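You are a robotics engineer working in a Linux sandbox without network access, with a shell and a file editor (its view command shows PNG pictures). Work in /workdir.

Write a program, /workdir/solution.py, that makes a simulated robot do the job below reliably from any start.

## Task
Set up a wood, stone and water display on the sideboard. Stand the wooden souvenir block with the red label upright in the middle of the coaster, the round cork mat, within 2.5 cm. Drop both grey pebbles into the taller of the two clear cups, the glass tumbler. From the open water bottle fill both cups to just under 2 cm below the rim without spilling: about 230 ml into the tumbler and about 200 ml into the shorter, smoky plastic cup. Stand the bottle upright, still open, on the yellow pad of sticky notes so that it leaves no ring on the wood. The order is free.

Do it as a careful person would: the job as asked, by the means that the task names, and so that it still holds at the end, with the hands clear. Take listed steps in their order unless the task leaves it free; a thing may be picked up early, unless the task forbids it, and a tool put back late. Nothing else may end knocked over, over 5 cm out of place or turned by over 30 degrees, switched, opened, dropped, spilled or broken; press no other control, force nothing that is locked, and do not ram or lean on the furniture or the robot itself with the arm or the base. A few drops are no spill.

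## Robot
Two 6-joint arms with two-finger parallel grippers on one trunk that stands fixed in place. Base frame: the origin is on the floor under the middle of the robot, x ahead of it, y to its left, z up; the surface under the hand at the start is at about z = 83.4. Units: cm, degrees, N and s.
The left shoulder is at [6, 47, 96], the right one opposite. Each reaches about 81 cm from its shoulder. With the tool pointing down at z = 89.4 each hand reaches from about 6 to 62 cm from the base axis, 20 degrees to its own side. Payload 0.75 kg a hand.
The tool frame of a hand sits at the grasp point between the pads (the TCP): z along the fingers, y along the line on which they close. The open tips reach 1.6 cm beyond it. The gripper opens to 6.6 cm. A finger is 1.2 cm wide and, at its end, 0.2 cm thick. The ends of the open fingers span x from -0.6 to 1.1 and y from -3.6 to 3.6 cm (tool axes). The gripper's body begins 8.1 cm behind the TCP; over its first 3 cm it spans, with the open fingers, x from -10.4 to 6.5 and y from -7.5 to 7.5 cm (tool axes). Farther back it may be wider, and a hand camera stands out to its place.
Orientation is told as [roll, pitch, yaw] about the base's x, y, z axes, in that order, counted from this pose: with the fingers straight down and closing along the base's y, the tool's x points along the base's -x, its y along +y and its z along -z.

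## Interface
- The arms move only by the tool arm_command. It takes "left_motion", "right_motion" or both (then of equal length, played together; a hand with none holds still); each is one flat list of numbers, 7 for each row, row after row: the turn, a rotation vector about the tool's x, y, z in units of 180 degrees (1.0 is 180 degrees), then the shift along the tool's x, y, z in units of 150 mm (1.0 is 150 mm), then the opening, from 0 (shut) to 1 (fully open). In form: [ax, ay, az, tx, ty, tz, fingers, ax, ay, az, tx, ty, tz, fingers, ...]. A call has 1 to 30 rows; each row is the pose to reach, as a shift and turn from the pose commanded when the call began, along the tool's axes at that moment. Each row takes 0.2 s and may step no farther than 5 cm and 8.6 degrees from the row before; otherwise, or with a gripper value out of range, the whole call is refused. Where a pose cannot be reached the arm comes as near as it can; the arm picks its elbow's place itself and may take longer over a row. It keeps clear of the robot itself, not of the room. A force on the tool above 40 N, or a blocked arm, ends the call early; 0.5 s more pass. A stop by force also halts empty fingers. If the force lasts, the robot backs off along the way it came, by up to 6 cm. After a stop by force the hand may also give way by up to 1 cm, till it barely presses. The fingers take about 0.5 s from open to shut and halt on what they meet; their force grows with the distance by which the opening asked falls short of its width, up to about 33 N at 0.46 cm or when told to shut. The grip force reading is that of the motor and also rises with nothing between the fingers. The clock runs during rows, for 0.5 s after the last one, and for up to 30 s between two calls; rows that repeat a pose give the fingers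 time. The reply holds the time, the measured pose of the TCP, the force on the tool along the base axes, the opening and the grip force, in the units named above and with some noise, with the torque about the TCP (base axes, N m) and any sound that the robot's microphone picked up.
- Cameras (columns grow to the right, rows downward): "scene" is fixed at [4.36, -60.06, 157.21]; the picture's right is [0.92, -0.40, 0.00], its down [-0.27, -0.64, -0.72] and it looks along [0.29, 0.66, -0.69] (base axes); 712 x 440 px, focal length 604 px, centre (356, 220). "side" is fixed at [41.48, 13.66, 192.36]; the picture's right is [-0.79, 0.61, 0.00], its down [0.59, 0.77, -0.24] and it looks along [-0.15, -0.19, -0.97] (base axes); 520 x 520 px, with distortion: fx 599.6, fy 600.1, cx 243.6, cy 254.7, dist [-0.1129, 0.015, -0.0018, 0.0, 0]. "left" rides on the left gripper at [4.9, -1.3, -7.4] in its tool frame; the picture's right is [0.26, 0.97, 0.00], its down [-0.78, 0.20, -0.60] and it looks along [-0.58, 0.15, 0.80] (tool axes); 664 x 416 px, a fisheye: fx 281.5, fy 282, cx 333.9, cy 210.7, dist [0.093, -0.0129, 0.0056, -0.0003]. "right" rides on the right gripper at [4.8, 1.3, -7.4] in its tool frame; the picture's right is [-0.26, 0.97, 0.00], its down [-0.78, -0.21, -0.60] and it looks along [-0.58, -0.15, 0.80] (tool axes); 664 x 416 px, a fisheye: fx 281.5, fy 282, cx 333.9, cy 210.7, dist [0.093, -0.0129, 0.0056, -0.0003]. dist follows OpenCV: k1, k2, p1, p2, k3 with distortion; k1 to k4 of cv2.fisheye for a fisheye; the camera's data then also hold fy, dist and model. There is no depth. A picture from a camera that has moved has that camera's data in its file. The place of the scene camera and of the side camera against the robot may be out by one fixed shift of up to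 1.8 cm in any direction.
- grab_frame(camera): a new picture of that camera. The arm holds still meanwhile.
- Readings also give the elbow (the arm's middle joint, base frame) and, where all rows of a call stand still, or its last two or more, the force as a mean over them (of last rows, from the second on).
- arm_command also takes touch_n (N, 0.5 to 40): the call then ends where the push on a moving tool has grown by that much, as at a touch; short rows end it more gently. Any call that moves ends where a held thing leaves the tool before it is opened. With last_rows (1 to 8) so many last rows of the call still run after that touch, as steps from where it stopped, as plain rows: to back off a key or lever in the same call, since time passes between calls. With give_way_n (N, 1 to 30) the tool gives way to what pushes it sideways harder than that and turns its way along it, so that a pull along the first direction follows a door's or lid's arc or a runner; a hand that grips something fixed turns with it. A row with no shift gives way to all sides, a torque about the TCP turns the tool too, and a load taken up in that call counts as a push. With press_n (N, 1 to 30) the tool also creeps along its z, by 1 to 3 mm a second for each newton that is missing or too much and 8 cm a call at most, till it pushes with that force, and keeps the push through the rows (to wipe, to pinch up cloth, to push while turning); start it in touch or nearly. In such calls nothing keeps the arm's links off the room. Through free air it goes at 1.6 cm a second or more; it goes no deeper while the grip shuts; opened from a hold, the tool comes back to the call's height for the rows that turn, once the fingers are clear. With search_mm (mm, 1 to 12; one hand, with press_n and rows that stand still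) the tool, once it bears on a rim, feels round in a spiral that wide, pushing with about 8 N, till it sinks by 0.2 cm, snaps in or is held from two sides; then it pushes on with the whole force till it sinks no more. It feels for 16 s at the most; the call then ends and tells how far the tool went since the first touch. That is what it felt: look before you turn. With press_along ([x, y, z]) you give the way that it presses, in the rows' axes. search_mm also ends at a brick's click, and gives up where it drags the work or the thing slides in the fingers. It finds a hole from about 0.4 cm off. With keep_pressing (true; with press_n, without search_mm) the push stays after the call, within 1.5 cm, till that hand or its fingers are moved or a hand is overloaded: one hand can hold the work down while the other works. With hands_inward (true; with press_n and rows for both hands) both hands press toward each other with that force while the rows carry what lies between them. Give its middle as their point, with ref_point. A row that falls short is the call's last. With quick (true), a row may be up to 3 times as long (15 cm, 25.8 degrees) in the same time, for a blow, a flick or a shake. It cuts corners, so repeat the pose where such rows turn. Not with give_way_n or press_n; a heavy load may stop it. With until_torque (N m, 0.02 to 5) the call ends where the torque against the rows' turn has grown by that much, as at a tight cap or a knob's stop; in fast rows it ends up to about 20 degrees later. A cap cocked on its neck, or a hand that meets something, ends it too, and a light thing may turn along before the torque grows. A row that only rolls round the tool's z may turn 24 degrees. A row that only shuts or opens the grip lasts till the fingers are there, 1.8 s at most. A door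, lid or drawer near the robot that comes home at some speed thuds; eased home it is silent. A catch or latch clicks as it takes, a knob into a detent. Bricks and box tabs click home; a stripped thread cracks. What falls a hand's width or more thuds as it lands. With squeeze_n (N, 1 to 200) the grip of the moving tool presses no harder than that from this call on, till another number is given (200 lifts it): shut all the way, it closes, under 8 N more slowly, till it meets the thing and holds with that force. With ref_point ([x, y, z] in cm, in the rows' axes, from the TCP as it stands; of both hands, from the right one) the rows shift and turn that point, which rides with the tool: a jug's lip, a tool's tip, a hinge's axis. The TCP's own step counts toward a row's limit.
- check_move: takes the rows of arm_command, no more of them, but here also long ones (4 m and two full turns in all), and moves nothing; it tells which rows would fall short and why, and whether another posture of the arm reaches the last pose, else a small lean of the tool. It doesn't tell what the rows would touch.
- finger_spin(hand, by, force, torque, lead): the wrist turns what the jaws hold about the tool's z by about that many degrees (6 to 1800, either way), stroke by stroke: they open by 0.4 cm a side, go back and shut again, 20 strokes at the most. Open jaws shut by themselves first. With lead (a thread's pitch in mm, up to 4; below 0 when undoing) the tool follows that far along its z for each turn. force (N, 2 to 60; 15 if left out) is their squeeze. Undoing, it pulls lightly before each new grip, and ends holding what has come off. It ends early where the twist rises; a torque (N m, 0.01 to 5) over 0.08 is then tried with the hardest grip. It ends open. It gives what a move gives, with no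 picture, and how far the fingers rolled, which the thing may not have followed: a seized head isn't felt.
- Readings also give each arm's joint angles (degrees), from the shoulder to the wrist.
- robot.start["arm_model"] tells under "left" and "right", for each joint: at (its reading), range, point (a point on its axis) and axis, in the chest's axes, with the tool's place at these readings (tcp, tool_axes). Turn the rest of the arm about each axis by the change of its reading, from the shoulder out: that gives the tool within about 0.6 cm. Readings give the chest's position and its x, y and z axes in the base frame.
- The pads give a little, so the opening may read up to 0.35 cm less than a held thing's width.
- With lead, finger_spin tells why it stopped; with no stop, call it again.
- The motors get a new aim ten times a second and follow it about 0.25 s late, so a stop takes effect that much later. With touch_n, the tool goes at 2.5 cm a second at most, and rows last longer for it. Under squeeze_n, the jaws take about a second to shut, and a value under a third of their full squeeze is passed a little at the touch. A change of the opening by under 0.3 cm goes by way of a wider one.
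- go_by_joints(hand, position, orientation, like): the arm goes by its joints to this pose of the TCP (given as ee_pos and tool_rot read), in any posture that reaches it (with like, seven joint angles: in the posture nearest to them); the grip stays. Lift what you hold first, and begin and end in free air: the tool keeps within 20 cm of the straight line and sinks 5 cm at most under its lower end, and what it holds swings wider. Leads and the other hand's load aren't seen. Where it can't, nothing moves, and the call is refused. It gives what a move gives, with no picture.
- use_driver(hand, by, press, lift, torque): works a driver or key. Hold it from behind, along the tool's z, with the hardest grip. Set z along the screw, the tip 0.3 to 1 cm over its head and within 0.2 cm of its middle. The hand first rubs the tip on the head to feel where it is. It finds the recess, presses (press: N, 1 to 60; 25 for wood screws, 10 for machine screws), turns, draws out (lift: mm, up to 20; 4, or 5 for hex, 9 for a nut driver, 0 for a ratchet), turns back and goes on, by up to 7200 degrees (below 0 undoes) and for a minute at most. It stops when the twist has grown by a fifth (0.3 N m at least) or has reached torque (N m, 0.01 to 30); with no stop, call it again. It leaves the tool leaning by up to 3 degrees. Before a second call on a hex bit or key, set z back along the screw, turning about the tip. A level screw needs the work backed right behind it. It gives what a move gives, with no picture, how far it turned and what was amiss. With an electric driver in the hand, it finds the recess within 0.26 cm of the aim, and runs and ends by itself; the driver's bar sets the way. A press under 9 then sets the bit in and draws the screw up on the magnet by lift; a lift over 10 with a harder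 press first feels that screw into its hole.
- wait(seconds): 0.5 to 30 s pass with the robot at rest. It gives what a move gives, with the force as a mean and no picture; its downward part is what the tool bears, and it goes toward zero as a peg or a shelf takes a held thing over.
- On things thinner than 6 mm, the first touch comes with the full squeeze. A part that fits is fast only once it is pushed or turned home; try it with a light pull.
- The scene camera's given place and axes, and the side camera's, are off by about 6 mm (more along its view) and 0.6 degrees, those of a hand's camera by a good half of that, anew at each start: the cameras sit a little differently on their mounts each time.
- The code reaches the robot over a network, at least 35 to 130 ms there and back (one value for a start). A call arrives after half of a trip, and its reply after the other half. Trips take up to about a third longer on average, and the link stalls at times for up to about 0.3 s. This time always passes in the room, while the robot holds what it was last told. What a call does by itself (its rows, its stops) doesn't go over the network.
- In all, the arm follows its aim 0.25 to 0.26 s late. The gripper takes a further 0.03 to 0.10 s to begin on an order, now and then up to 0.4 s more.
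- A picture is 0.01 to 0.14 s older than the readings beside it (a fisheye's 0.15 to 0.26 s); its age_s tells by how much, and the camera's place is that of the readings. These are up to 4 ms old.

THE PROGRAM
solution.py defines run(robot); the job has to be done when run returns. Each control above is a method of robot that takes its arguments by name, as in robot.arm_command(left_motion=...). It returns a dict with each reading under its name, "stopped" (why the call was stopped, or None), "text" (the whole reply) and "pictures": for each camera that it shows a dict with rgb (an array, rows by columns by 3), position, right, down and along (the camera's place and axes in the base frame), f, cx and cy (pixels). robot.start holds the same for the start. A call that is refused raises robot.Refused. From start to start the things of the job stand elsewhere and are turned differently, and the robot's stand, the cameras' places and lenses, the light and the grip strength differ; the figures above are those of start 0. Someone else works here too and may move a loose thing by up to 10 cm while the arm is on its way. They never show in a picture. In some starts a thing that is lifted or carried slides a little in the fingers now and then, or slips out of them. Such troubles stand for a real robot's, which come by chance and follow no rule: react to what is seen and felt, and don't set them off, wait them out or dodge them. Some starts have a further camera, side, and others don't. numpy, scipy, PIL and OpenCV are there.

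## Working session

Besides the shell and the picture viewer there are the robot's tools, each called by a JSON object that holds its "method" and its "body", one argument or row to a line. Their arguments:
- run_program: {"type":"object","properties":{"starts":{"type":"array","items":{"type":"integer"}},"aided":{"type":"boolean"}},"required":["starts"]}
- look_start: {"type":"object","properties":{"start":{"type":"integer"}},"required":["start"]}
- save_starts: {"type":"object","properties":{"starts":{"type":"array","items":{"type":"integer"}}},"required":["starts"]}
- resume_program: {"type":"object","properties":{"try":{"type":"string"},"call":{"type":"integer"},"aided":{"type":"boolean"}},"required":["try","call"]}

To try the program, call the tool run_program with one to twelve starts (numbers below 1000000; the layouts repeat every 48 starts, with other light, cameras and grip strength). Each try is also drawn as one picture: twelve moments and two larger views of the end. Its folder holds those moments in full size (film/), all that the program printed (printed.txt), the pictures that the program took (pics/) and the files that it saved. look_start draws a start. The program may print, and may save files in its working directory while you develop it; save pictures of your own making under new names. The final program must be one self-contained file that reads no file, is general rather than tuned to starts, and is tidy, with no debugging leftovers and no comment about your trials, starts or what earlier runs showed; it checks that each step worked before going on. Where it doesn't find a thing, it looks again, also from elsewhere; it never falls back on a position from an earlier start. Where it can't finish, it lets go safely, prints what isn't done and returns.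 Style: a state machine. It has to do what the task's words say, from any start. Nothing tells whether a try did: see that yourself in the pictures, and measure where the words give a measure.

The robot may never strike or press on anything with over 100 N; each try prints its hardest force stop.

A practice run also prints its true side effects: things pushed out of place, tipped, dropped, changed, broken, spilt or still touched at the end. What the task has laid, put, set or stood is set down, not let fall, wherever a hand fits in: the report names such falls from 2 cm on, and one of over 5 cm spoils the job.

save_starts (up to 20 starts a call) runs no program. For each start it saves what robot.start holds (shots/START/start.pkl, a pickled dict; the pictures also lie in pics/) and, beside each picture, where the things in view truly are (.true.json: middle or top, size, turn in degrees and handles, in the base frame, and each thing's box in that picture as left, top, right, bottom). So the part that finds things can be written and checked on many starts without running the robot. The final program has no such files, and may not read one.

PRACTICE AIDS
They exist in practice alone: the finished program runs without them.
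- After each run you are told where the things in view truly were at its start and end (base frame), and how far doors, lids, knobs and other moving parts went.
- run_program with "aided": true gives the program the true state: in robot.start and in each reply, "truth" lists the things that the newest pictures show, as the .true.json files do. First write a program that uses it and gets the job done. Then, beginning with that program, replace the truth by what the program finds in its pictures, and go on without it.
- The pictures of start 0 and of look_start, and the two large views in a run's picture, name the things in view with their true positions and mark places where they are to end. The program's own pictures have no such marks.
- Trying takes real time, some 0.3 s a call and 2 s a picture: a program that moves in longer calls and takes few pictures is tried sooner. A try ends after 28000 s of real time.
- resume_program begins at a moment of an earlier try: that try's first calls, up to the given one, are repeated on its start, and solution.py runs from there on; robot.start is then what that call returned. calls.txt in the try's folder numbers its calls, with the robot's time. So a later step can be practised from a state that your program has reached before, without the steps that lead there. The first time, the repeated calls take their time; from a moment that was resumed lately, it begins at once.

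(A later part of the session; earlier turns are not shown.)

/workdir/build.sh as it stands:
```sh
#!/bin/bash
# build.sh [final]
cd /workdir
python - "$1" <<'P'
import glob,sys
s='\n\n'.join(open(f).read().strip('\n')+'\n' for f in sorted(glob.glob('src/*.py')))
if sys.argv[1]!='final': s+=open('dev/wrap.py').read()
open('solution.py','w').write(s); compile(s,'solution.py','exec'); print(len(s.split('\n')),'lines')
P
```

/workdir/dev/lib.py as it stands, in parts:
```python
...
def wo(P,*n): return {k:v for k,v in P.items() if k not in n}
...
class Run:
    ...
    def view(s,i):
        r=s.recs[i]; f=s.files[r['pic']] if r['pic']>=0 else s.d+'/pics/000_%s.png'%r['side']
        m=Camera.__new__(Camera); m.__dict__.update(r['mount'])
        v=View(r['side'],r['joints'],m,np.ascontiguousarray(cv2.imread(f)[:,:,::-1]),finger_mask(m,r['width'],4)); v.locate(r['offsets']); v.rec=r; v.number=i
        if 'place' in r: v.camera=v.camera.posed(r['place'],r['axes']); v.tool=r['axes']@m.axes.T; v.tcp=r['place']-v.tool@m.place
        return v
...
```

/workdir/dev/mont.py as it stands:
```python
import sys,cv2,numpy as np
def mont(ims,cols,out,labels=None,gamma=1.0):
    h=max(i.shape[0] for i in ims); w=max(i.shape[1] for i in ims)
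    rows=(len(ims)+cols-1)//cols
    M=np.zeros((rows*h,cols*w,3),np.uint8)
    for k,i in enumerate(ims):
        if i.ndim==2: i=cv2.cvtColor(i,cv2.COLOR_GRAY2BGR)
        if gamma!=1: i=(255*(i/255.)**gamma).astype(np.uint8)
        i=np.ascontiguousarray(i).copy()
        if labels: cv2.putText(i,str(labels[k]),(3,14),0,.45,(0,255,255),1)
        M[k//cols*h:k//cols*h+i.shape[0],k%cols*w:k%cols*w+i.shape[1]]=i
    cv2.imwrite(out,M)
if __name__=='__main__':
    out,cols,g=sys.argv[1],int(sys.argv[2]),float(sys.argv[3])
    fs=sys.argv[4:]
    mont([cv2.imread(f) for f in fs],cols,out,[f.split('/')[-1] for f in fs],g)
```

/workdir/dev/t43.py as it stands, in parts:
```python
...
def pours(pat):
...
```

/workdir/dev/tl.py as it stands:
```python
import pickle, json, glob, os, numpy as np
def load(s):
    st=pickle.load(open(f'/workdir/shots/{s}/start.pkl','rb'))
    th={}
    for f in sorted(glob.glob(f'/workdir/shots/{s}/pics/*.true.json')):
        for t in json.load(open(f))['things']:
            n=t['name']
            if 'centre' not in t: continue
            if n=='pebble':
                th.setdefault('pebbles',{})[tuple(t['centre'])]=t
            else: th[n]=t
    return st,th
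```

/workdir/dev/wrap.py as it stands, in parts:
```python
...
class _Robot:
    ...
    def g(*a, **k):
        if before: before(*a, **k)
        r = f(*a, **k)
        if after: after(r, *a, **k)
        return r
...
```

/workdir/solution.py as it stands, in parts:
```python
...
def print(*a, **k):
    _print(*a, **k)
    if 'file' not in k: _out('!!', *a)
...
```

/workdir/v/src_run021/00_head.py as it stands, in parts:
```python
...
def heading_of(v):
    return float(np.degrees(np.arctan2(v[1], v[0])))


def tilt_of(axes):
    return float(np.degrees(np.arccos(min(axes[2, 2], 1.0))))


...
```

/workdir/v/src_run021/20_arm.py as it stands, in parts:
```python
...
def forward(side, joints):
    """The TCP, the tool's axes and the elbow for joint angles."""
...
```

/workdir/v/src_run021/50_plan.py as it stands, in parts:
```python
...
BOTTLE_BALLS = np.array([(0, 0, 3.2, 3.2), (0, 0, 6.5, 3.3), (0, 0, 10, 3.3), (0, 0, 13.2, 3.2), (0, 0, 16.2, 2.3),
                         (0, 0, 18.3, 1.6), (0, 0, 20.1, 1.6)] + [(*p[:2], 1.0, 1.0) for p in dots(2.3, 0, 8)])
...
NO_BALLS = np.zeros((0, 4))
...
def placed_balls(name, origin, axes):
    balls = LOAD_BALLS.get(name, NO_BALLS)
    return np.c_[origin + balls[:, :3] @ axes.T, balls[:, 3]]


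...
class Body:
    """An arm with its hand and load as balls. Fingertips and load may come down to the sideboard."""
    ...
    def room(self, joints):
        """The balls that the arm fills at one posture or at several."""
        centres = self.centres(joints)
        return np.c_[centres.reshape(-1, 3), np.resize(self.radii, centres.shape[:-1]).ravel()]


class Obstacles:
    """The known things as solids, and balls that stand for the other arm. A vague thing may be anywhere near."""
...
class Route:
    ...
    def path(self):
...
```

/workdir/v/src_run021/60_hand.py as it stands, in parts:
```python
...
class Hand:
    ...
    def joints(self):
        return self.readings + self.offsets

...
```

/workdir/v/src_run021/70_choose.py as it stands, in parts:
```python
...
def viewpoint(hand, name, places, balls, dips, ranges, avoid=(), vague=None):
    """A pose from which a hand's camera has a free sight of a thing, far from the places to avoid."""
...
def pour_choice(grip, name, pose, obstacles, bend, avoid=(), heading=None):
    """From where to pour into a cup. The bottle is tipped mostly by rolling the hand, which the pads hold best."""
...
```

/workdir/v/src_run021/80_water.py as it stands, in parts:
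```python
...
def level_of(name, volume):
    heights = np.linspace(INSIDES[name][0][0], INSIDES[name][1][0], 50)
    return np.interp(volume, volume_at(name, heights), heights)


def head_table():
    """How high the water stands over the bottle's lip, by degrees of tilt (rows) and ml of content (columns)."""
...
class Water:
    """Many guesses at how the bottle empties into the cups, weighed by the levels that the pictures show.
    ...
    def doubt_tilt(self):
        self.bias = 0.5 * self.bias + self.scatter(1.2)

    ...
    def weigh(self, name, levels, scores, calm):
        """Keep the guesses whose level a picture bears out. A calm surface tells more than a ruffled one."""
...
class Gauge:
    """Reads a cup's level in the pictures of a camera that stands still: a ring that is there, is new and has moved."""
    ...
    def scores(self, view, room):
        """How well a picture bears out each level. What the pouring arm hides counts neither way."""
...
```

```bash
cd /workdir && ls runs/021_start156 runs/020_start146; sed -n 88,96p runs/021_start156/calls.txt | cut -c1-300; grep -n "" runs/020_start146/calls.txt | sed -n 122,129p | cut -c1-200
```

```text
runs/020_start146:
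calls.txt
dev.txt
film
film.png
log.pkl
pics
printed.txt
solution.py

runs/021_start156:
calls.txt
dev.txt
film
film.png
log.pkl
pics
printed.txt
solution.py
88 124.2 s arm_command
89 125.0 s arm_command
90 126.1 s arm_command
91 127.1 s arm_command
92 128.7 s arm_command
93 131.8 s arm_command
94 133.3 s arm_command
95 135.2 s arm_command
96 136.0 s go_by_joints
122:122 171.9 s arm_command
123:123 172.7 s arm_command
124:124 174.0 s arm_command
125:125 174.9 s arm_command
126:126 176.5 s arm_command
127:127 178.9 s arm_command
128:128 181.4 s arm_command
129:129 183.8 s arm_command
```

```bash
cd /workdir && cat > dev/exp_slip.py <<'E'
import numpy as np
from scipy.spatial.transform import Rotation
SQ=__SQ__
def run(robot):
    s=robot.start; R=Rotation.from_euler("xyz",s["right_tool_rot"],degrees=True).as_matrix()@np.diag([-1.,1,-1])
    def go(d,n,**k):
        rows=np.c_[np.zeros((n,3)),np.linspace(0,1,n+1)[1:,None]*(np.array(d,float)@R)/15,np.zeros(n)]
        r=robot.arm_command(right_motion=rows.ravel().tolist(),**k); print(r['t'],r['right_ee_pos'],r['right_grip_width'],r['right_finger_force'],r['stopped']); return r['stopped']
    print(s['t'],s['right_ee_pos'],s['right_grip_width'],s['right_finger_force'])
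    go([0,0,3.5],5,squeeze_n=SQ) or go([0,0,8],14) or go([0,0,0],10) or go([0,0,-8],14) or go([0,0,8],14)
    robot.wait(seconds=2)
E
sed 's/__SQ__/30/' dev/exp_slip.py > solution.py
```

```text
(no output)
```

{"method": "resume_program", "body": {
  "try": "021_start156",
  "call": 91
}}

```text
start 156: the program ran to its end; ended at 144 s after 6 calls; force stops 0; side effects: pebble is still touched; picture: runs/022_start156/film.png
truly, at the start (base frame, cm): wooden souvenir block middle [37.5, -8.9, 89.7], turned -90.0 degrees; coaster top [35.6, 20.2, 84.0], turned -80.0 degrees; pebble middle [30.9, -32.4, 84.1], turned 10.0 degrees; tumbler middle [39.9, -25.6, 88.0], turned -74.0 degrees; pebble middle [43.3, -17.1, 84.1], turned 24.0 degrees; water bottle middle [40.1, -37.7, 94.1], turned -153.0 degrees; clear pen cup middle [54.2, -15.9, 87.2], turned 80.0 degrees; sticky notes middle [52.8, -39.8, 83.9], turned 27.0 degrees; right light bar button middle [52.2, -54.3, 95.6], slid to -0.0 (shut 0.0, open 0.3); model ship middle [45.2, 63.0, 103.6], turned -90.0 degrees; lid middle [47.0, -48.3, 84.1], turned -90.0 degrees; forest picture block middle [39.5, 54.7, 87.4], turned -90.0 degrees; coaster middle [35.6, 20.2, 83.7], turned -80.0 degrees
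truly, at the end (base frame, cm): wooden souvenir block middle [35.2, 19.5, 90.3], turned -105.0 degrees; coaster top [35.6, 20.3, 84.0], turned -80.0 degrees; pebble middle [30.6, -32.6, 94.9], turned 18.0 degrees; tumbler middle [39.9, -25.6, 88.0], turned -74.0 degrees; pebble middle [43.3, -17.1, 84.1], turned 24.0 degrees; water bottle middle [40.1, -37.7, 94.1], turned -153.0 degrees; clear pen cup middle [54.2, -15.9, 87.2], turned 80.0 degrees; sticky notes middle [52.8, -39.8, 83.9], turned 27.0 degrees; lid middle [47.0, -48.3, 84.1], turned -90.0 degrees; right light bar button middle [52.2, -54.3, 95.6], slid to -0.0 (shut 0.0, open 0.3); model ship middle [45.2, 63.0, 103.6], turned -90.0 degrees; forest picture block middle [39.5, 54.7, 87.4], turned -90.0 degrees; brass trophy middle [50.0, -4.2, 93.1], turned -90.0 degrees; coaster middle [35.6, 20.3, 83.7], turned -80.0 degrees; camera middle [48.5, 7.1, 101.1], turned -90.0 degrees
truly, parts that move: right light bar button slides from 0 (shut) to 3 (open) mm: -0 at the start, -0 to -0 on the way, -0 at the end; keepsake chest lid turns from 0 (shut) to 92 (open) degrees: -0 at the start, -0 to -0 on the way, -0 at the end; keepsake chest drawer slides from 0 (shut) to 90 (open) mm: 0 at the start, 0 to 0 on the way, 0 at the end; sideboard drawer slides from 0 (shut) to 195 (open) mm: 0 at the start, 0 to 0 on the way, 0 at the end
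127.1 [31.02, -32.49, 85.18] 1.87 28.4
128.7 [30.71, -32.73, 87.98] 1.87 27.8 None
132.0 [30.8, -32.68, 95.97] 1.86 27.5 None
134.6 [30.8, -32.64, 96.06] 1.86 27.8 None
137.9 [30.98, -32.44, 89.1] 1.86 27.9 None
141.3 [30.65, -32.74, 95.87] 1.86 27.8 None
```

```bash
cd /workdir && ./build.sh && cat dev/mock.py
```

```text
2148 lines
# kinematic mock: python dev/mock.py starts(seq like 0-47 or 3,5) seed [v] [move] [slip]
import os
os.environ['OMP_NUM_THREADS']=os.environ['OPENBLAS_NUM_THREADS']='1'
exec(open('/workdir/dev/lib.py').read())
import traceback, multiprocessing, builtins
cv2.setNumThreads(1)
M=dict()
def out(*a):
    M['log'].append(' '.join(str(x) for x in a))
    if M['v']: builtins.print(*a)
def print(*a): out('!!',*a); M['said'].append(M['state']+':'+str(a[0]))
class Refused(Exception): pass
class FakeRobot:
    Refused=Refused
    def __init__(s,st): s.start=st
class FakeView:
    def __init__(s,hand):
        s.side=hand.side; s.tcp,s.tool=hand.pose; s.camera=hand.mount.carried(s.tcp,s.tool); s.truth={k:v.copy() for k,v in M['truth'].items() if k not in M['held'].values()}
    def hiding(s,*a): return s
    def sees(s,name):
        if name not in s.truth: return False
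        c=SHAPES[kind_of(name)].contours(s.truth[name][None],s.camera.place)[0][0]
        return ((np.linalg.norm(c-s.camera.place,axis=1)<62)&(np.abs(s.camera.pixels(c)-s.camera.centre)<s.camera.centre-4).all(1)).mean()>.3
calibrate_mount=lambda m,rgb:m
def calibrate_arms(views): return {s:np.zeros(6) for s in SHOULDERS}
Hand.view_of=lambda h,p:FakeView(h)
def look(h,still=True):
    if still: h.rest(.7)
    M['pics']+=1; return FakeView(h)
Hand.look=look
def noise(sd): return M['rng'].normal(0,sd,2)
def survey(S,views):
    S.places={k:p+np.r_[noise(.3),0] for k,p in M['truth'].items()}
    if M['rng'].random()<.7: S.places['pebble 1'],S.places['pebble 2']=S.places['pebble 2'],S.places['pebble 1']; T=M['truth']; T['pebble 1'],T['pebble 2']=T['pebble 2'],T['pebble 1']
Scene.survey=survey
def spot(S,name,view):
    if not view.sees(name) or flat_distance(view.truth[name],S.places[name])>(7 if name=='block' else 2.2): return None
    p=view.truth[name]+np.r_[noise(.2),0]
    return on_table(p,S.base_of(name,p)),about(2,p[2])
Scene.spot=spot
def refind(S,name,views,reach,unturned=False):
    if any(v.sees(name) for v in views) and flat_distance(M['truth'][name],S.places[name])<reach:
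        return M['truth'][name]+np.r_[noise(.25),0],True
    return S.places[name],False
Scene.refind=refind
Scene.pebbles_inside=lambda S,v:M['inside']
def check_grip(h,view):
    if not M.get('slid'):
        M['slid']=True; o,a=h.grip; r=M['rng']; t=turn(np.radians(r.normal(0,[1,3,1]))); h.grip=(t@(o-a[:,2]*abs(r.normal(0,.6))),t@a)
Hand.check_grip=check_grip
WIDTH={'bottle':5.9,'pebble':2.1}
def command(h,aims,**k):
    if not np.isfinite(aims).all(): raise Exception('nan')
    P,A,_=forward(h.side,np.vstack([h.aim,aims]))
    if len(aims)>30 or np.linalg.norm(np.diff(P,axis=0),axis=1).max()>5 or np.degrees(np.linalg.norm(turn_of(A[1:]@np.swapaxes(A[:-1],1,2)),axis=1)).max()>8.6: out('ROW TOO LONG'); M['said'].append('ROW')
    spare=np.degrees(np.minimum(aims-JOINT_RANGES[:,0],JOINT_RANGES[:,1]-aims).min())
    if spare<-.5 or np.abs(aims[:,4]).min()<.12: M['said'].append('LIMIT %s %.0f q5 %.0f'%(M['state'],spare,np.degrees(np.abs(aims[:,4]).min())))
    M['t']+=.2*len(aims)+.6; M['calls']+=1; job=M['job']
    body=h.body; skip=list(M['held'].values())+M['near']
    for n,p in M['truth'].items():
        if n in skip or (n=='tumbler' and M['state']=='drop_pebble' and flat_distance(P[-1],p)<2.5 and flat_distance(P[0],p)<4): continue
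        if M['state']=='survey' and n=='chest': continue
        g=(Obstacles({n:p}).distance(body.centres(aims))-body.radii).min()
        if g<M['gap'][0] and not (n in('coaster','pad') and h.load): M['gap']=(round(float(g),1),n,M['state'],h.side)
    g=(Obstacles({},job.other(h).room).distance(body.centres(aims))-body.radii).min()
    if g<M['gap'][0]: M['gap']=(round(float(g),1),'arm',M['state'],h.side)
    if h.load=='bottle' and M['state'] not in('pour','check_level'):
        B=A@h.grip[1]; M['pitch']=max(M['pitch'],np.abs(np.degrees(np.arcsin((A[:,:,1]*np.cross(B[:,:,2],UP)).sum(1)))).max()); M['tilt']=max(M['tilt'],np.degrees(np.arccos(B[:,2,2].clip(-1,1))).max())
    h.aim=aims[-1]; h.readings=aims[-1].copy(); h.time=M['t']; tcp=h.pose[0]
    if M['held'].get(h.side):
        n=M['held'][h.side]
        if h.opening>h.width+.3 or (M['slip'] and h.load and M['rng'].random()<M['slip']):
            del M['held'][h.side]; o,a=h.held_pose()
            if h.load: out('SLIP',n); M['said'].append('(slip)'); o=o+np.r_[noise(1.5),0]; M['slip']=0
            M['truth'][n]=np.r_[o[:2],np.radians(heading_of(a[:,0]))]; M['near']=M['near']+[n]
            if kind_of(n)=='pebble' and flat_distance(o,M['truth']['tumbler'])<3: M['inside']+=1; del M['truth'][n]
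            h.width=h.opening
    elif h.opening==0 and h.width>0:
        n=min((n for n in M['truth'] if kind_of(n) in('block','bottle','pebble')),key=lambda n:flat_distance(M['truth'][n],tcp))
        if flat_distance(M['truth'][n],tcp)<5: M['held'][h.side]=n; M['slid']=False; h.width=WIDTH.get(kind_of(n),1.0 if tcp[2]>TABLE+8 else 5.0)
        else: h.width=0.
    else: h.width=h.opening
    if h.load and not h.holds: raise Trouble(f'the {h.load} slipped out of the fingers')
Hand.command=command
def take_posture(h,j): h.readings=j.copy(); h.aim,h.target,h.halted=j,j,False; M['t']+=2; M['calls']+=1
Hand.take_posture=take_posture
def touch_down(h,place,axes,early,*a,**k): h.line(place+(early+.4)*UP,axes,step=1.); h.line(place,axes); M['t']+=8
Hand.touch_down=touch_down
class Gauge:
    levels=None
    def __init__(s,*a): pass
    def scores(s,v,room): pass
def pour(job):
    job.tip(70,3.); job.tip(90 if job.task=='tumbler' else 100,8.); job.tip(80,8.); job.tip(45,4.); job.water.poured[job.task][:]=volume_at(job.task,RIMS[job.task][0]-FREEBOARD); M['t']+=30; M['filled'].append(job.task)
    return job.check_level
Job.pour=pour; Water.weigh=Water.run=lambda *a,**k:None
_heads=head_table(); head_table=lambda:_heads
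def shove():
    name=M['move']; T=M['truth']
    for _ in range(200):
        p=T[name]+np.r_[heading_vector(M['rng'].uniform(0,360))[:2]*M['rng'].uniform(4,10),0]
        if p[0]>T['wall'][0]-32 and Obstacles(wo(T,name)).distance(on_table(p,.2)[None])[0]>FOOTPRINTS[kind_of(name)]+(3 if name=='block' else 1.5): T[name]=p; M['said'].append(f'(moved {name})'); break
    M['move']=None
def state(n):
    f=getattr(Job,n)
    def g(job):
        M['state']=n; M['job']=job; out('%5.0f'%M['t'],'==',n,job.task)
        if n.startswith(('pick','drop')): M['near']=[TASKS[job.task][1]] if n.startswith('pick') else []
        elif n in('aim_bottle','place_bottle','place_block','finish'): M['near']=[]
        if M['move'] and job.task and M['move'] in TASKS[job.task][1:] and M['move'] not in M['held'].values() and n.startswith(('pick','place','drop','aim')): shove()
        if len(M['log'])>1500: raise Exception('endless')
        return f(job)
    g.__name__=n; setattr(Job,n,g)
for n in 'survey recover pick_block place_block pick_pebble drop_pebble check_pebble pick_bottle aim_bottle pour check_level place_bottle check_stand put_back finish'.split():
    if hasattr(Job,n): state(n)
_or=Choice.or_trouble
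def or_trouble(c,what):
    out('      choice',what,'cost %.1f'%c.cost,np.round(c.values,2),'q',np.degrees(c.joints[0]).round(0)); M['cost']=max(M['cost'],(round(c.cost),what)); return _or(c,what)
Choice.or_trouble=or_trouble
def one(a):
    s,seed=a; rng=np.random.default_rng(s+1000*seed); T=true_places(s)
    if 'lid' not in T: T['lid']=T['chest']+[-3.7,-59.8,0]
    for n in NEEDED: T[n]=T[n]+np.r_[rng.normal(0,.25,2),0]
    T['lamp']=np.array([T['wall'][0]-8.3,min(-48.5,T['lid'][1]-4.5,min(T[n][1] for n in NEEDED)-12),0])
    M.update(rng=rng,truth=T,first=dict(T),held={},near=[],log=[],said=[],t=0,calls=0,pics=0,inside=0,gap=(9,),cost=(0,''),v='v' in sys.argv,state='',filled=[],pitch=0,tilt=0,
             slip=.03*('slip' in sys.argv),move=NEEDED[rng.integers(8)] if 'move' in sys.argv else None)
    t0=time.process_time(); st=load(int(rng.integers(60)) if seed else s)[0]
    try: job=M['job']=Job(FakeRobot(st)); job.run()
    except Exception: M['said'].append(traceback.format_exc())
    ok=M['inside']==2 and len(set(M['filled']))==2 and flat_distance(T['block'],T['coaster'])<2.5 and flat_distance(T['bottle'],T['pad'])<1.5 and not M['held']
    said=[]; [said.append(x) for x in M['said'] if x not in said]
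    return ok,M['gap'][0],len(M['said']),'%2d/%d %s t%3.0f cpu%3.0f pics%2d pitch%2.0f tilt%2.0f gap%s cost%s %d %s'%(s,seed,'ok  ' if ok else 'FAIL',M['t'],time.process_time()-t0,M['pics'],M['pitch'],M['tilt'],M['gap'],M['cost'],len(M['said']),' | '.join(x for x in said if 'Not done' not in x).replace('Trouble: ','').replace('the ','')[:300])
def seq(a): return [x for p in a.split(',') for x in (range(int(p.split('-')[0]),int(p.split('-')[-1])+1))]
if __name__=='__main__':
    jobs=[(s,k) for k in seq(sys.argv[2]) for s in seq(sys.argv[1])]; bad=0
    with multiprocessing.Pool(2) as P:
        for ok,gap,said,line in (P.imap(one,jobs) if len(jobs)>1 else map(one,jobs)):
            bad+=not ok
            if 'q' not in sys.argv or not ok or gap<0 or said>('move' in sys.argv or 'slip' in sys.argv)*3: builtins.print(line,flush=True)
    builtins.print('failed',bad,'of',len(jobs))
```

```bash
cd /workdir && cat dev/t61.py dev/t62.py; grep -n -A22 "aim_bottle cup" runs/021_start156/dev.txt | cut -c1-200; rm -f v/a.png; python dev/t61.py 4 021_start156:cup:75,78,82,83
```

```text
# t61.py COLS run:name:views ; gauge pictures with the peak ring (green) and the mark (red)
exec(open('/workdir/dev/t43.py').read().split("if __name__")[0])
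ims=[];lab=[]
for a in sys.argv[2:]:
    d,name,want=a.split(':'); R=Run(d); G=None; last=None
    for k,e in enumerate(R.events):
        if e['kind']=='gauge' and e['name']==name: G=Gauge(name,R.view(e['view']),e['origin'],e['axes'])
        if e['kind']=='weigh' and e['name']==name:
            w=R.view(e['view']); m=G.past(room_of(w)); s=G.scores(w,room_of(w))
            if want=='last' or str(e['view']) in want.split(','):
                im=G.steadied(w,m)[:,:,::-1].copy(); size=np.ptp(G.rings[-1],axis=0).max()*1.35; K=float(os.environ.get('PX',420))/size; im=cv2.resize(im,None,fx=K,fy=K,interpolation=cv2.INTER_CUBIC)
                for lv,col in ((G.levels[np.argmax(s)],(0,255,0)),(RIMS[name][0]-FREEBOARD,(0,0,255))):
                    for p in G.rings[np.argmin(np.abs(G.levels-lv))][(col[1]>0)*2::4]: cv2.circle(im,tuple(int((c+.5)*K) for c in p),1,col,-1)
                n=int(os.environ.get('PX',420)); last=(cv2.getRectSubPix(im,(n,n),tuple(map(float,(G.rings[-25].mean(0)+.5)*K)))[::-1,::-1].copy(),'%s v%d %.2f (%.2f)'%(R.name[-3:],e['view'],G.levels[np.argmax(s)],s.max()))
                if want!='last': ims.append(last[0]); lab.append(last[1]); print(lab[-1],s[-60::3].round(2))
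    if want=='last' and last: ims.append(last[0]); lab.append(last[1])
if os.path.exists('v/a.png'): os.remove('v/a.png')
mont(ims,int(sys.argv[1]),'v/a.png',lab)
# tilt and model trace of a pour: RUN name
exec(open('/workdir/dev/t43.py').read().split("if __name__")[0])
R=Run(sys.argv[1]); W=Water()
for e in R.events:
    if e['kind']=='gauge': G=Gauge(e['name'],R.view(e['view']),e['origin'],e['axes']); W.doubt_tilt()
    if e['kind']=='run':
        W.run(e['name'],*e['args'])
        if e['name']==sys.argv[2]: print('t %.1f tilt %.1f -> %.1f in %.2f s  flow %.1f poured %.0f level %.2f'%(e['t'],*e['args'][0],e['args'][1],W.flows(e['args'][0][1]).mean(),np.median(W.poured[e['name']]),level_of(e['name'],np.median(W.poured[e['name']]))))
    if e['kind']=='weigh':
        w=R.view(e['view']); s=G.scores(w,room_of(w)); W.weigh(e['name'],G.levels,s,tilt_of(forward('right',w.rec['loads']['right'][2])[1]@w.rec['loads']['right'][1][1])<55)
        if e['name']==sys.argv[2]: print('      v%d peak %.2f (%.2f) est %.2f bias %.1f+-%.1f'%(e['view'],G.levels[np.argmax(s)],s.max(),level_of(e['name'],np.median(W.poured[e['name']])),W.bias.mean(),W.bias.std()))
207:314 415.4 == aim_bottle cup
208-316 416.4    held v71 [0.57 0.43 0.56 0.53 0.51] change [0.06 0.04 0.01] [ 0.1 -0.4  0. ] tilt 45.0 w 5.98 true tilt 45 centre err [0.34 0.35 0.12]
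209-316 416.4    choice pour into the cup cost 5.0 [-37.5  78.    1.2] q [ 36.  16. 113. -58. -26.  94.]
210-316 416.4    choice look at the cup cost 19.0 [-52.5  52.   46. ] q [56.  3. 84. -3. 55.  5.]
211-319 420.9    spot cup v72 left range 47 scores [0.49 0.25 0.48 0.48 0.49] err [-0.5   0.67  0.11] yaw -0 tilt 0.2
212-324 433.3    held v73 [0.57 0.55 0.55 0.54 0.57] change [ 0.46 -0.04 -0.02] [-0.1 -3.5  0. ] tilt 44.3 w 5.92 true tilt 45 centre err [0.2  0.47 0.01]
213-324 433.3    choice look at the cup cost 19.0 [-52.5  52.   46. ] q [56.  3. 84. -3. 55.  5.]
214-326 434.7    spot cup v74 left range 48 scores [0.42 0.45 0.33 0.44 0.45] err [-0.3   0.46  0.06] yaw -0 tilt 0.2
215-326 434.7 == pour cup
216-334 444.6    level v75 tilt 89.7 91 peak 0.10 (0.27) est 1.05+-0.66 bias -0.9 ease 25 content 213 prior 1.51 
217-338 447.4    level v76 tilt 91.4 92 peak 0.10 (0.27) est 1.76+-1.02 bias -1.9 ease 25 content 191 prior 2.03 
218-342 450.1    level v77 tilt 93.5 94 peak 0.10 (0.27) est 2.02+-1.37 bias -3.3 ease 26 content 178 prior 2.75 
219-346 452.8    level v78 tilt 96.0 97 peak 0.10 (0.27) est 1.73+-1.69 bias -4.9 ease 26 content 170 prior 3.11 
220-350 455.3    level v79 tilt 97.5 98 peak 0.10 (0.27) est 1.85+-1.80 bias -6.1 ease 26 content 160 prior 2.68 
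221-354 457.9    level v80 tilt 99.3 100 peak 0.10 (0.27) est 2.73+-1.81 bias -6.4 ease 26 content 134 prior 2.83 
222-358 460.4    level v81 tilt 101.2 102 peak 0.10 (0.27) est 3.62+-1.68 bias -6.4 ease 26 content 106 prior 3.68 
223-361 462.2    level v82 tilt 101.6 102 peak 0.10 (0.27) est 4.21+-1.54 bias -6.3 ease 26 content 88 prior 4.19 
224-365 468.9 == check_level cup
225-367 469.9    level v83 tilt 45.5 46 peak 6.85 (0.38) est 6.91+-0.58 bias -0.1 ease 27 content 5 prior 4.63 calm
226-367 469.9 !! The cup has +51 ml against its mark.
227-367 469.9 == place_bottle bottle
228-367 469.9    choice stand the bottle on the pad cost 1.9 -0.09 q [ 18.   8. 130.  46. -29. -32.]
229-371 480.6    choice look at the pad cost 4.3 [-75.  45.  52.] q [ 51.  27.  62.  22.  51. -32.]
156 v75 0.10 (0.27) [0.03 0.03 0.02 0.03 0.03 0.05 0.08 0.09 0.1  0.12 0.13 0.14 0.14 0.15 0.16 0.16 0.15 0.13 0.1  0.08]
156 v78 0.10 (0.27) [-0.09 -0.07 -0.05 -0.03 -0.01  0.02  0.05  0.09  0.14  0.17  0.19  0.19  0.15  0.1   0.05  0.05  0.06  0.05  0.06  0.08]
156 v82 0.10 (0.27) [-0.05 -0.09 -0.14 -0.17 -0.18 -0.16 -0.12 -0.08 -0.04 -0.02 -0.01 -0.03 -0.05 -0.07 -0.07 -0.04 -0.01  0.02  0.06  0.09]
156 v83 6.85 (0.38) [0.05 0.05 0.06 0.08 0.1  0.12 0.16 0.18 0.18 0.17 0.15 0.12 0.11 0.09 0.08 0.1  0.13 0.2  0.28 0.34]
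```

View /workdir/v/a.png

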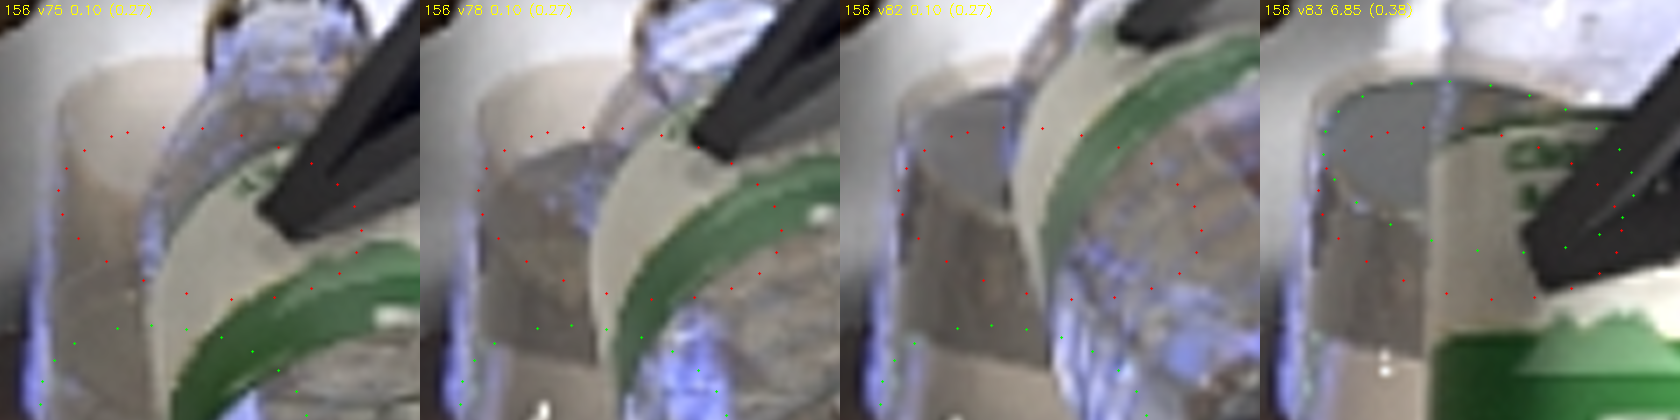

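```bash
cd /workdir && cat dev/t43.py; grep -h "choice look at the \(cup\|tumbler\)" runs/0{19,20,21}_*/dev.txt | awk '{print $7,$9}' | sort | uniq | awk '{a[$1]=a[$1]" "$2} END{for(k in a) print k,a[k]}'; grep -h "calm" runs/0{17,19,20,21}_*/dev.txt | awk '{printf "%s%s ", $(NF-13),$(NF-12)}' | head -c 1500
```

```text
exec(open('/workdir/dev/lib.py').read())
# score strips of every pour: x = picture, y = level
def pours(pat):
    for d in sorted(glob.glob('runs/'+pat)):
        if not os.path.exists(d+'/log.pkl'): continue
        R=Run(d.split('/')[1]); done=set()
        for k,e in enumerate(R.events):
            if e['kind']=='gauge' and e['name'] not in done:
                done.add(e['name']); later=[]
                for f in R.events[k+1:]:
                    if f['kind']=='gauge': break
                    if f['kind']=='weigh': later.append(f['view'])
                yield R,e,later[:14]
def room_of(v):
    _,grip,q=v.rec['loads']['right']; return Body('right',6.0).room(q)
def strip(levels,S,marks=None):
    top=9.0; H=180; im=np.zeros((H,14*14,3),np.uint8); y=top-(np.arange(H)+.5)*top/H
    for i,s in enumerate(S):
        c=np.interp(y,levels,s,left=0,right=0); im[:,14*i:14*i+13]=cv2.applyColorMap(np.clip(c/.7*255,0,255).astype(np.uint8)[:,None],cv2.COLORMAP_INFERNO)
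        j=int((top-levels[np.argmax(s)])/top*H); im[j,14*i+4:14*i+9]=(0,255,0)
    return im
if __name__=='__main__':
    ims=[];lab=[]
    for R,e,vs in pours(sys.argv[1]):
        v=R.view(e['view']); G=Gauge(e['name'],v,e['origin'],e['axes']); S=[]
        for i in vs:
            w=R.view(i); S.append(G.scores(w,room_of(w)) if G.scores.__code__.co_argcount>2 else G.scores(w))
        ims.append(strip(G.levels,S)); lab.append('%s %s %.0f'%(R.name[-3:],e['name'][:3],np.linalg.norm(v.camera.place-e['origin'])))
    os.remove('v/a.png'); mont(ims,6,'v/a.png',lab)
tumbler  0.1 0.4 0.5 0.6 1.0 1.1 1.4 1.7 2.5
cup  0.6 1.0 1.2 1.3 1.4 1.8 19.0 2.9
peak7.00 peak7.20 peak5.60 peak7.45 peak5.70 peak8.30 peak5.80 peak7.50 peak5.90 peak7.40 peak5.65 peak6.95 peak7.25 peak5.85 peak7.50 peak5.85 peak7.05 peak7.25 peak5.80 peak6.20 peak7.35 peak4.95 peak5.75 peak6.60 peak7.40 peak4.85 peak5.80 peak6.45 peak7.35 peak4.65 peak5.90 peak6.00 peak7.40 peak4.80 peak5.40 peak5.50 peak6.90 peak7.50 peak4.80 peak5.85 peak5.85 peak7.25 peak4.55 peak5.75 peak6.00 peak7.30 peak4.60 peak5.80 peak6.30 peak7.35 peak4.60 peak5.75 peak6.35 peak7.20 peak4.55 peak5.65 peak5.95 peak7.40 peak4.70 peak5.75 peak6.50 peak7.40 peak4.80 peak5.90 peak6.35 peak7.40 peak4.45 peak5.85 peak6.60 peak7.15 peak4.45 peak5.80 peak6.55 peak7.45 peak4.60 peak5.80 peak6.15 peak7.40 peak4.65 peak5.65 peak6.70 peak7.25 peak4.80 peak5.70 peak6.35 peak7.20 peak4.80 peak5.80 peak6.50 peak7.45 peak4.65 peak5.75 peak6.05 peak7.60 peak4.80 peak5.75 peak6.05 peak7.40 peak4.65 peak5.55 peak6.60 peak7.40 peak4.70 peak5.65 peak6.65 peak7.40 peak4.50 peak5.80 peak6.20 peak7.45 peak6.85 peak6.15 peak7.15 peak4.85 peak5.85 
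```

```bash
cd /workdir && cat > dev/t73.py <<'E'
exec(open('/workdir/dev/lib.py').read())
R=Run(sys.argv[1]); v=R.view(int(sys.argv[2])); name=v.rec['task']; P=wo(v.rec['places'],'bottle'); _,grip,q=v.rec['loads']['right']
print({k:p[:2].round(0) for k,p in P.items()})
class H: side='left'; joints=v.rec['loads']['left'][2]
H.mount=R.view(0).mount if R.recs[0]['side']=='left' else R.view(1).mount
body=Body('right',6.0,placed_balls('bottle',*grip)); head=heading_of(forward('right',q)[1][:,2])
for bend in (1 if q[4]>0 else -1,-1 if q[4]>0 else 1):
  ways=[]
  for _ in range(6):
    t0=time.time(); c=pour_choice(grip,name,P[name],Obstacles(P),bend,ways,head); ways.append(c.values[0])
    e=viewpoint(H,name,P,np.vstack([body.room(c.joints[[0,2,4,5]]),body.room(q)]),[52,45,60,36],[22,26,30,35,40,46,52])
    e2=viewpoint(H,name,P,body.room(c.joints[[0,2,4,5]]),[52,45,60,36],[22,26,30,35,40,46,52])
    print(bend,c.values,'%.1f'%c.cost,'| eye',e.values,'%.1f'%e.cost,'| without present room',e2.values,'%.1f'%e2.cost,'%.1fs'%(time.time()-t0))
E
python dev/t73.py 021_start156 71
```

```text
{'wall': array([ 58., -25.]), 'coaster': array([35., 20.]), 'block': array([35., 20.]), 'trophy': array([49., -4.]), 'chest': array([50., 12.]), 'tumbler': array([ 40., -25.]), 'cup': array([ 54., -16.]), 'pad': array([ 53., -39.]), 'lid': array([ 47., -48.]), 'pebble 1': array([ 34., -26.]), 'lamp': array([ 50., -52.])}
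-1 [-37.5  78.    1.2] 5.0 | eye [-52.5  52.   46. ] 19.0 | without present room [-52.5  52.   46. ] 19.0 0.5s
-1 [ 60. -65.   4.] 113.4 | eye [-52.5  52.   40. ] 2.3 | without present room [-52.5  52.   40. ] 2.3 0.5s
-1 [-15.   65.    2.5] 124.2 | eye [-52.5  52.   40. ] 3.4 | without present room [-52.5  52.   40. ] 3.4 0.5s
-1 [ 90.  -65.    2.5] 128.4 | eye [-37.5  52.   35. ] 1.8 | without present room [-37.5  52.   35. ] 1.8 0.5s
-1 [ 7.5 78.   4. ] 148.2 | eye [-37.5  52.   35. ] 1.8 | without present room [-37.5  52.   35. ] 1.8 0.5s
-1 [-37.5  78.    1.2] 205.0 | eye [-52.5  52.   46. ] 19.0 | without present room [-52.5  52.   46. ] 19.0 0.4s
1 [-37.5  78.    1.2] 5.0 | eye [-52.5  52.   46. ] 19.0 | without present room [-52.5  52.   46. ] 19.0 0.4s
1 [ 90.  -52.    2.5] 7.0 | eye [-30.  45.  30.] 1.7 | without present room [-30.  45.  30.] 1.7 0.4s
1 [-15.  52.   4.] 7.9 | eye [-52.5  52.   40. ] 2.4 | without present room [-52.5  52.   40. ] 2.4 0.4s
1 [ 67.5 -52.    4. ] 11.0 | eye [-37.5  45.   35. ] 2.3 | without present room [-37.5  45.   35. ] 2.3 0.5s
1 [ 7.5 52.   4. ] 12.0 | eye [-37.5  52.   35. ] 1.8 | without present room [-37.5  52.   35. ] 1.8 0.5s
1 [ 45. -65.   4.] 194.2 | eye [-45.  52.  46.] 3.1 | without present room [-45.  52.  46.] 3.1 0.5s
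```

```bash
cd /workdir && cat > dev/t74.py <<'E'
# cache gauge scores with several masks
import os
os.environ['OMP_NUM_THREADS']=os.environ['OPENBLAS_NUM_THREADS']='1'
exec(open('/workdir/dev/lib.py').read())
import multiprocessing; cv2.setNumThreads(1)
def one(d):
    R=Run(d.split('/')[1]); out=[]
    for e in R.events:
        if e['kind']=='gauge':
            v=R.view(e['view']); G=[Gauge(e['name'],v,e['origin'],e['axes']) for _ in range(3)]; out.append(('gauge',e['name']))
        if e['kind']=='run': out.append(('run',e['name'],e['args']))
        if e['kind']=='weigh':
            w=R.view(e['view']); _,grip,q=w.rec['loads']['right']; B=placed_balls('bottle',*grip)
            S=[g.scores(w,Body('right',6.0,b).room(q)) for g,b in zip(G,(NO_BALLS,B[BOTTLE_BALLS[:,2]<11],B))]
            out.append(('weigh',e['name'],G[0].levels,S,tilt_of(forward('right',q)[1]@grip[1])<55,e['view']))
    return R.name,out
if __name__=='__main__':
    with multiprocessing.Pool(2) as P: A=dict(P.map(one,[d for d in sorted(glob.glob('runs/0*_start*')) if d>='runs/013' and os.path.exists(d+'/log.pkl') and os.path.exists(d+'/pics')],1))
    A={k:v for k,v in A.items() if v}; pickle.dump(A,open('v/pours.pkl','wb')); print(len(A))
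    for m in range(3):
        for calm in (False,True):
            s=np.array([e[3][m].max() for o in A.values() for e in o if e[0]=='weigh' and e[4]==calm]); print(m,calm,len(s),np.quantile(s,[.02,.1,.5,.9]))
E
timeout 570 python dev/t74.py
```

```text
44
0 False 858 [0.27 0.29 0.4  0.61]
0 True 122 [0.36 0.39 0.55 0.79]
1 False 858 [0.27 0.3  0.4  0.61]
1 True 122 [0.36 0.4  0.55 0.79]
2 False 858 [0.27 0.3  0.4  0.61]
2 True 122 [0.36 0.4  0.55 0.79]
```

```bash
cd /workdir && cat > dev/t75.py <<'E'
# replay the filter on cached scores: error of the estimate before each calm look
import os
os.environ['OMP_NUM_THREADS']=os.environ['OPENBLAS_NUM_THREADS']='1'
exec(open('/workdir/dev/lib.py').read())
import multiprocessing; cv2.setNumThreads(1)
A=pickle.load(open('v/pours.pkl','rb')); _h=head_table(); head_table=lambda:_h
def one(a):
    name,m,floor,mute=a; W=Water(); out=[]
    for e in A[name]:
        if e[0]=='gauge': W.doubt_tilt()
        if e[0]=='run': W.run(e[1],*e[2])
        if e[0]=='weigh':
            _,cup,L,S,calm,v=e; s=S[m]
            if calm: lv=level_of(cup,W.poured[cup]); out.append((name[:3]+'/'+name[-3:]+cup[0],np.median(lv)-L[np.argmax(s)],np.quantile(lv,.85)-L[np.argmax(s)]))
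            else: s=np.maximum(s if not mute else np.where(L>L[0]+1,.12+mute*(s-.12),s),floor)
            W.weigh(cup,L,s,calm)
    return out
if __name__=='__main__':
  with multiprocessing.Pool(2) as P:
    for m,floor,mute in eval(sys.argv[1]):
        r=[x for o in P.map(one,[(n,m,floor,mute) for n in A]) for x in o]; e=np.array([x[1] for x in r])
        print(m,floor,mute,'mean %.2f sd %.2f'%(e.mean(),e.std()),'low:',' '.join('%s %.1f(%.1f)'%x for x in sorted(r,key=lambda x:x[1])[:5]),'high:',' '.join('%s %.1f(%.1f)'%x for x in sorted(r,key=lambda x:-x[1])[:3]))
E
timeout 570 python dev/t75.py "[(0,0,0),(1,0,0),(2,0,0),(0,.27,0),(2,.27,0),(2,.24,0),(2,0,.3),(2,.24,.3),(2,.27,.3)]"
```

```text
0 0 0 mean -0.06 sd 0.29 low: 021/156c -2.4(-0.3) 017/132t -0.9(-0.7) 019/139t -0.5(-0.2) 020/149t -0.3(-0.1) 019/131c -0.3(-0.1) high: 019/140t 0.5(0.7) 017/135t 0.4(0.7) 019/141t 0.4(0.6)
1 0 0 mean -0.03 sd 0.19 low: 017/132t -0.9(-0.7) 019/139t -0.5(-0.2) 020/149t -0.3(-0.1) 019/131c -0.3(-0.1) 021/155t -0.3(-0.1) high: 019/140t 0.5(0.7) 017/135t 0.4(0.7) 019/141t 0.4(0.6)
2 0 0 mean -0.03 sd 0.19 low: 017/132t -0.9(-0.7) 019/139t -0.5(-0.2) 020/149t -0.3(-0.1) 019/131c -0.3(-0.1) 021/155t -0.3(-0.1) high: 019/140t 0.5(0.7) 017/135t 0.4(0.7) 019/141t 0.4(0.6)
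0 0.27 0 mean -0.04 sd 0.20 low: 017/132t -0.9(-0.6) 017/134t -0.6(0.2) 019/139t -0.5(-0.2) 020/149t -0.4(-0.1) 019/131c -0.4(-0.1) high: 019/140t 0.5(0.7) 017/128t 0.5(0.9) 019/141t 0.5(0.9)
2 0.27 0 mean -0.04 sd 0.20 low: 017/132t -0.9(-0.6) 017/134t -0.6(0.2) 019/139t -0.5(-0.2) 020/149t -0.4(-0.1) 019/131c -0.4(-0.1) high: 019/140t 0.5(0.7) 017/128t 0.5(0.9) 019/141t 0.5(0.9)
2 0.24 0 mean -0.04 sd 0.19 low: 017/132t -0.9(-0.6) 019/139t -0.5(-0.2) 017/134t -0.4(0.2) 019/131c -0.3(-0.1) 020/149t -0.3(-0.1) high: 019/140t 0.5(0.7) 017/128t 0.4(0.8) 019/141t 0.4(0.7)
2 0 0.3 mean -0.73 sd 1.32 low: 021/151c -4.8(-0.4) 017/137c -4.6(-0.1) 017/132c -4.3(-0.2) 020/144t -4.2(-1.0) 020/146t -4.2(-0.0) high: 019/147t 1.0(1.6) 021/157t 0.4(0.7) 019/141t 0.3(0.9)
2 0.24 0.3 mean -0.13 sd 0.32 low: 017/134t -0.9(0.2) 019/147c -0.9(0.0) 021/157c -0.8(0.3) 021/150c -0.7(0.3) 019/132t -0.7(0.5) high: 019/147t 1.4(1.8) 021/157t 0.6(1.0) 019/141t 0.4(1.4)
2 0.27 0.3 mean -0.05 sd 0.30 low: 019/147c -1.1(0.0) 017/134t -0.9(0.3) 019/132t -0.7(0.5) 021/155t -0.5(0.6) 017/132t -0.5(0.8) high: 019/147t 1.4(1.8) 020/144c 0.8(1.5) 019/141t 0.6(1.7)
```

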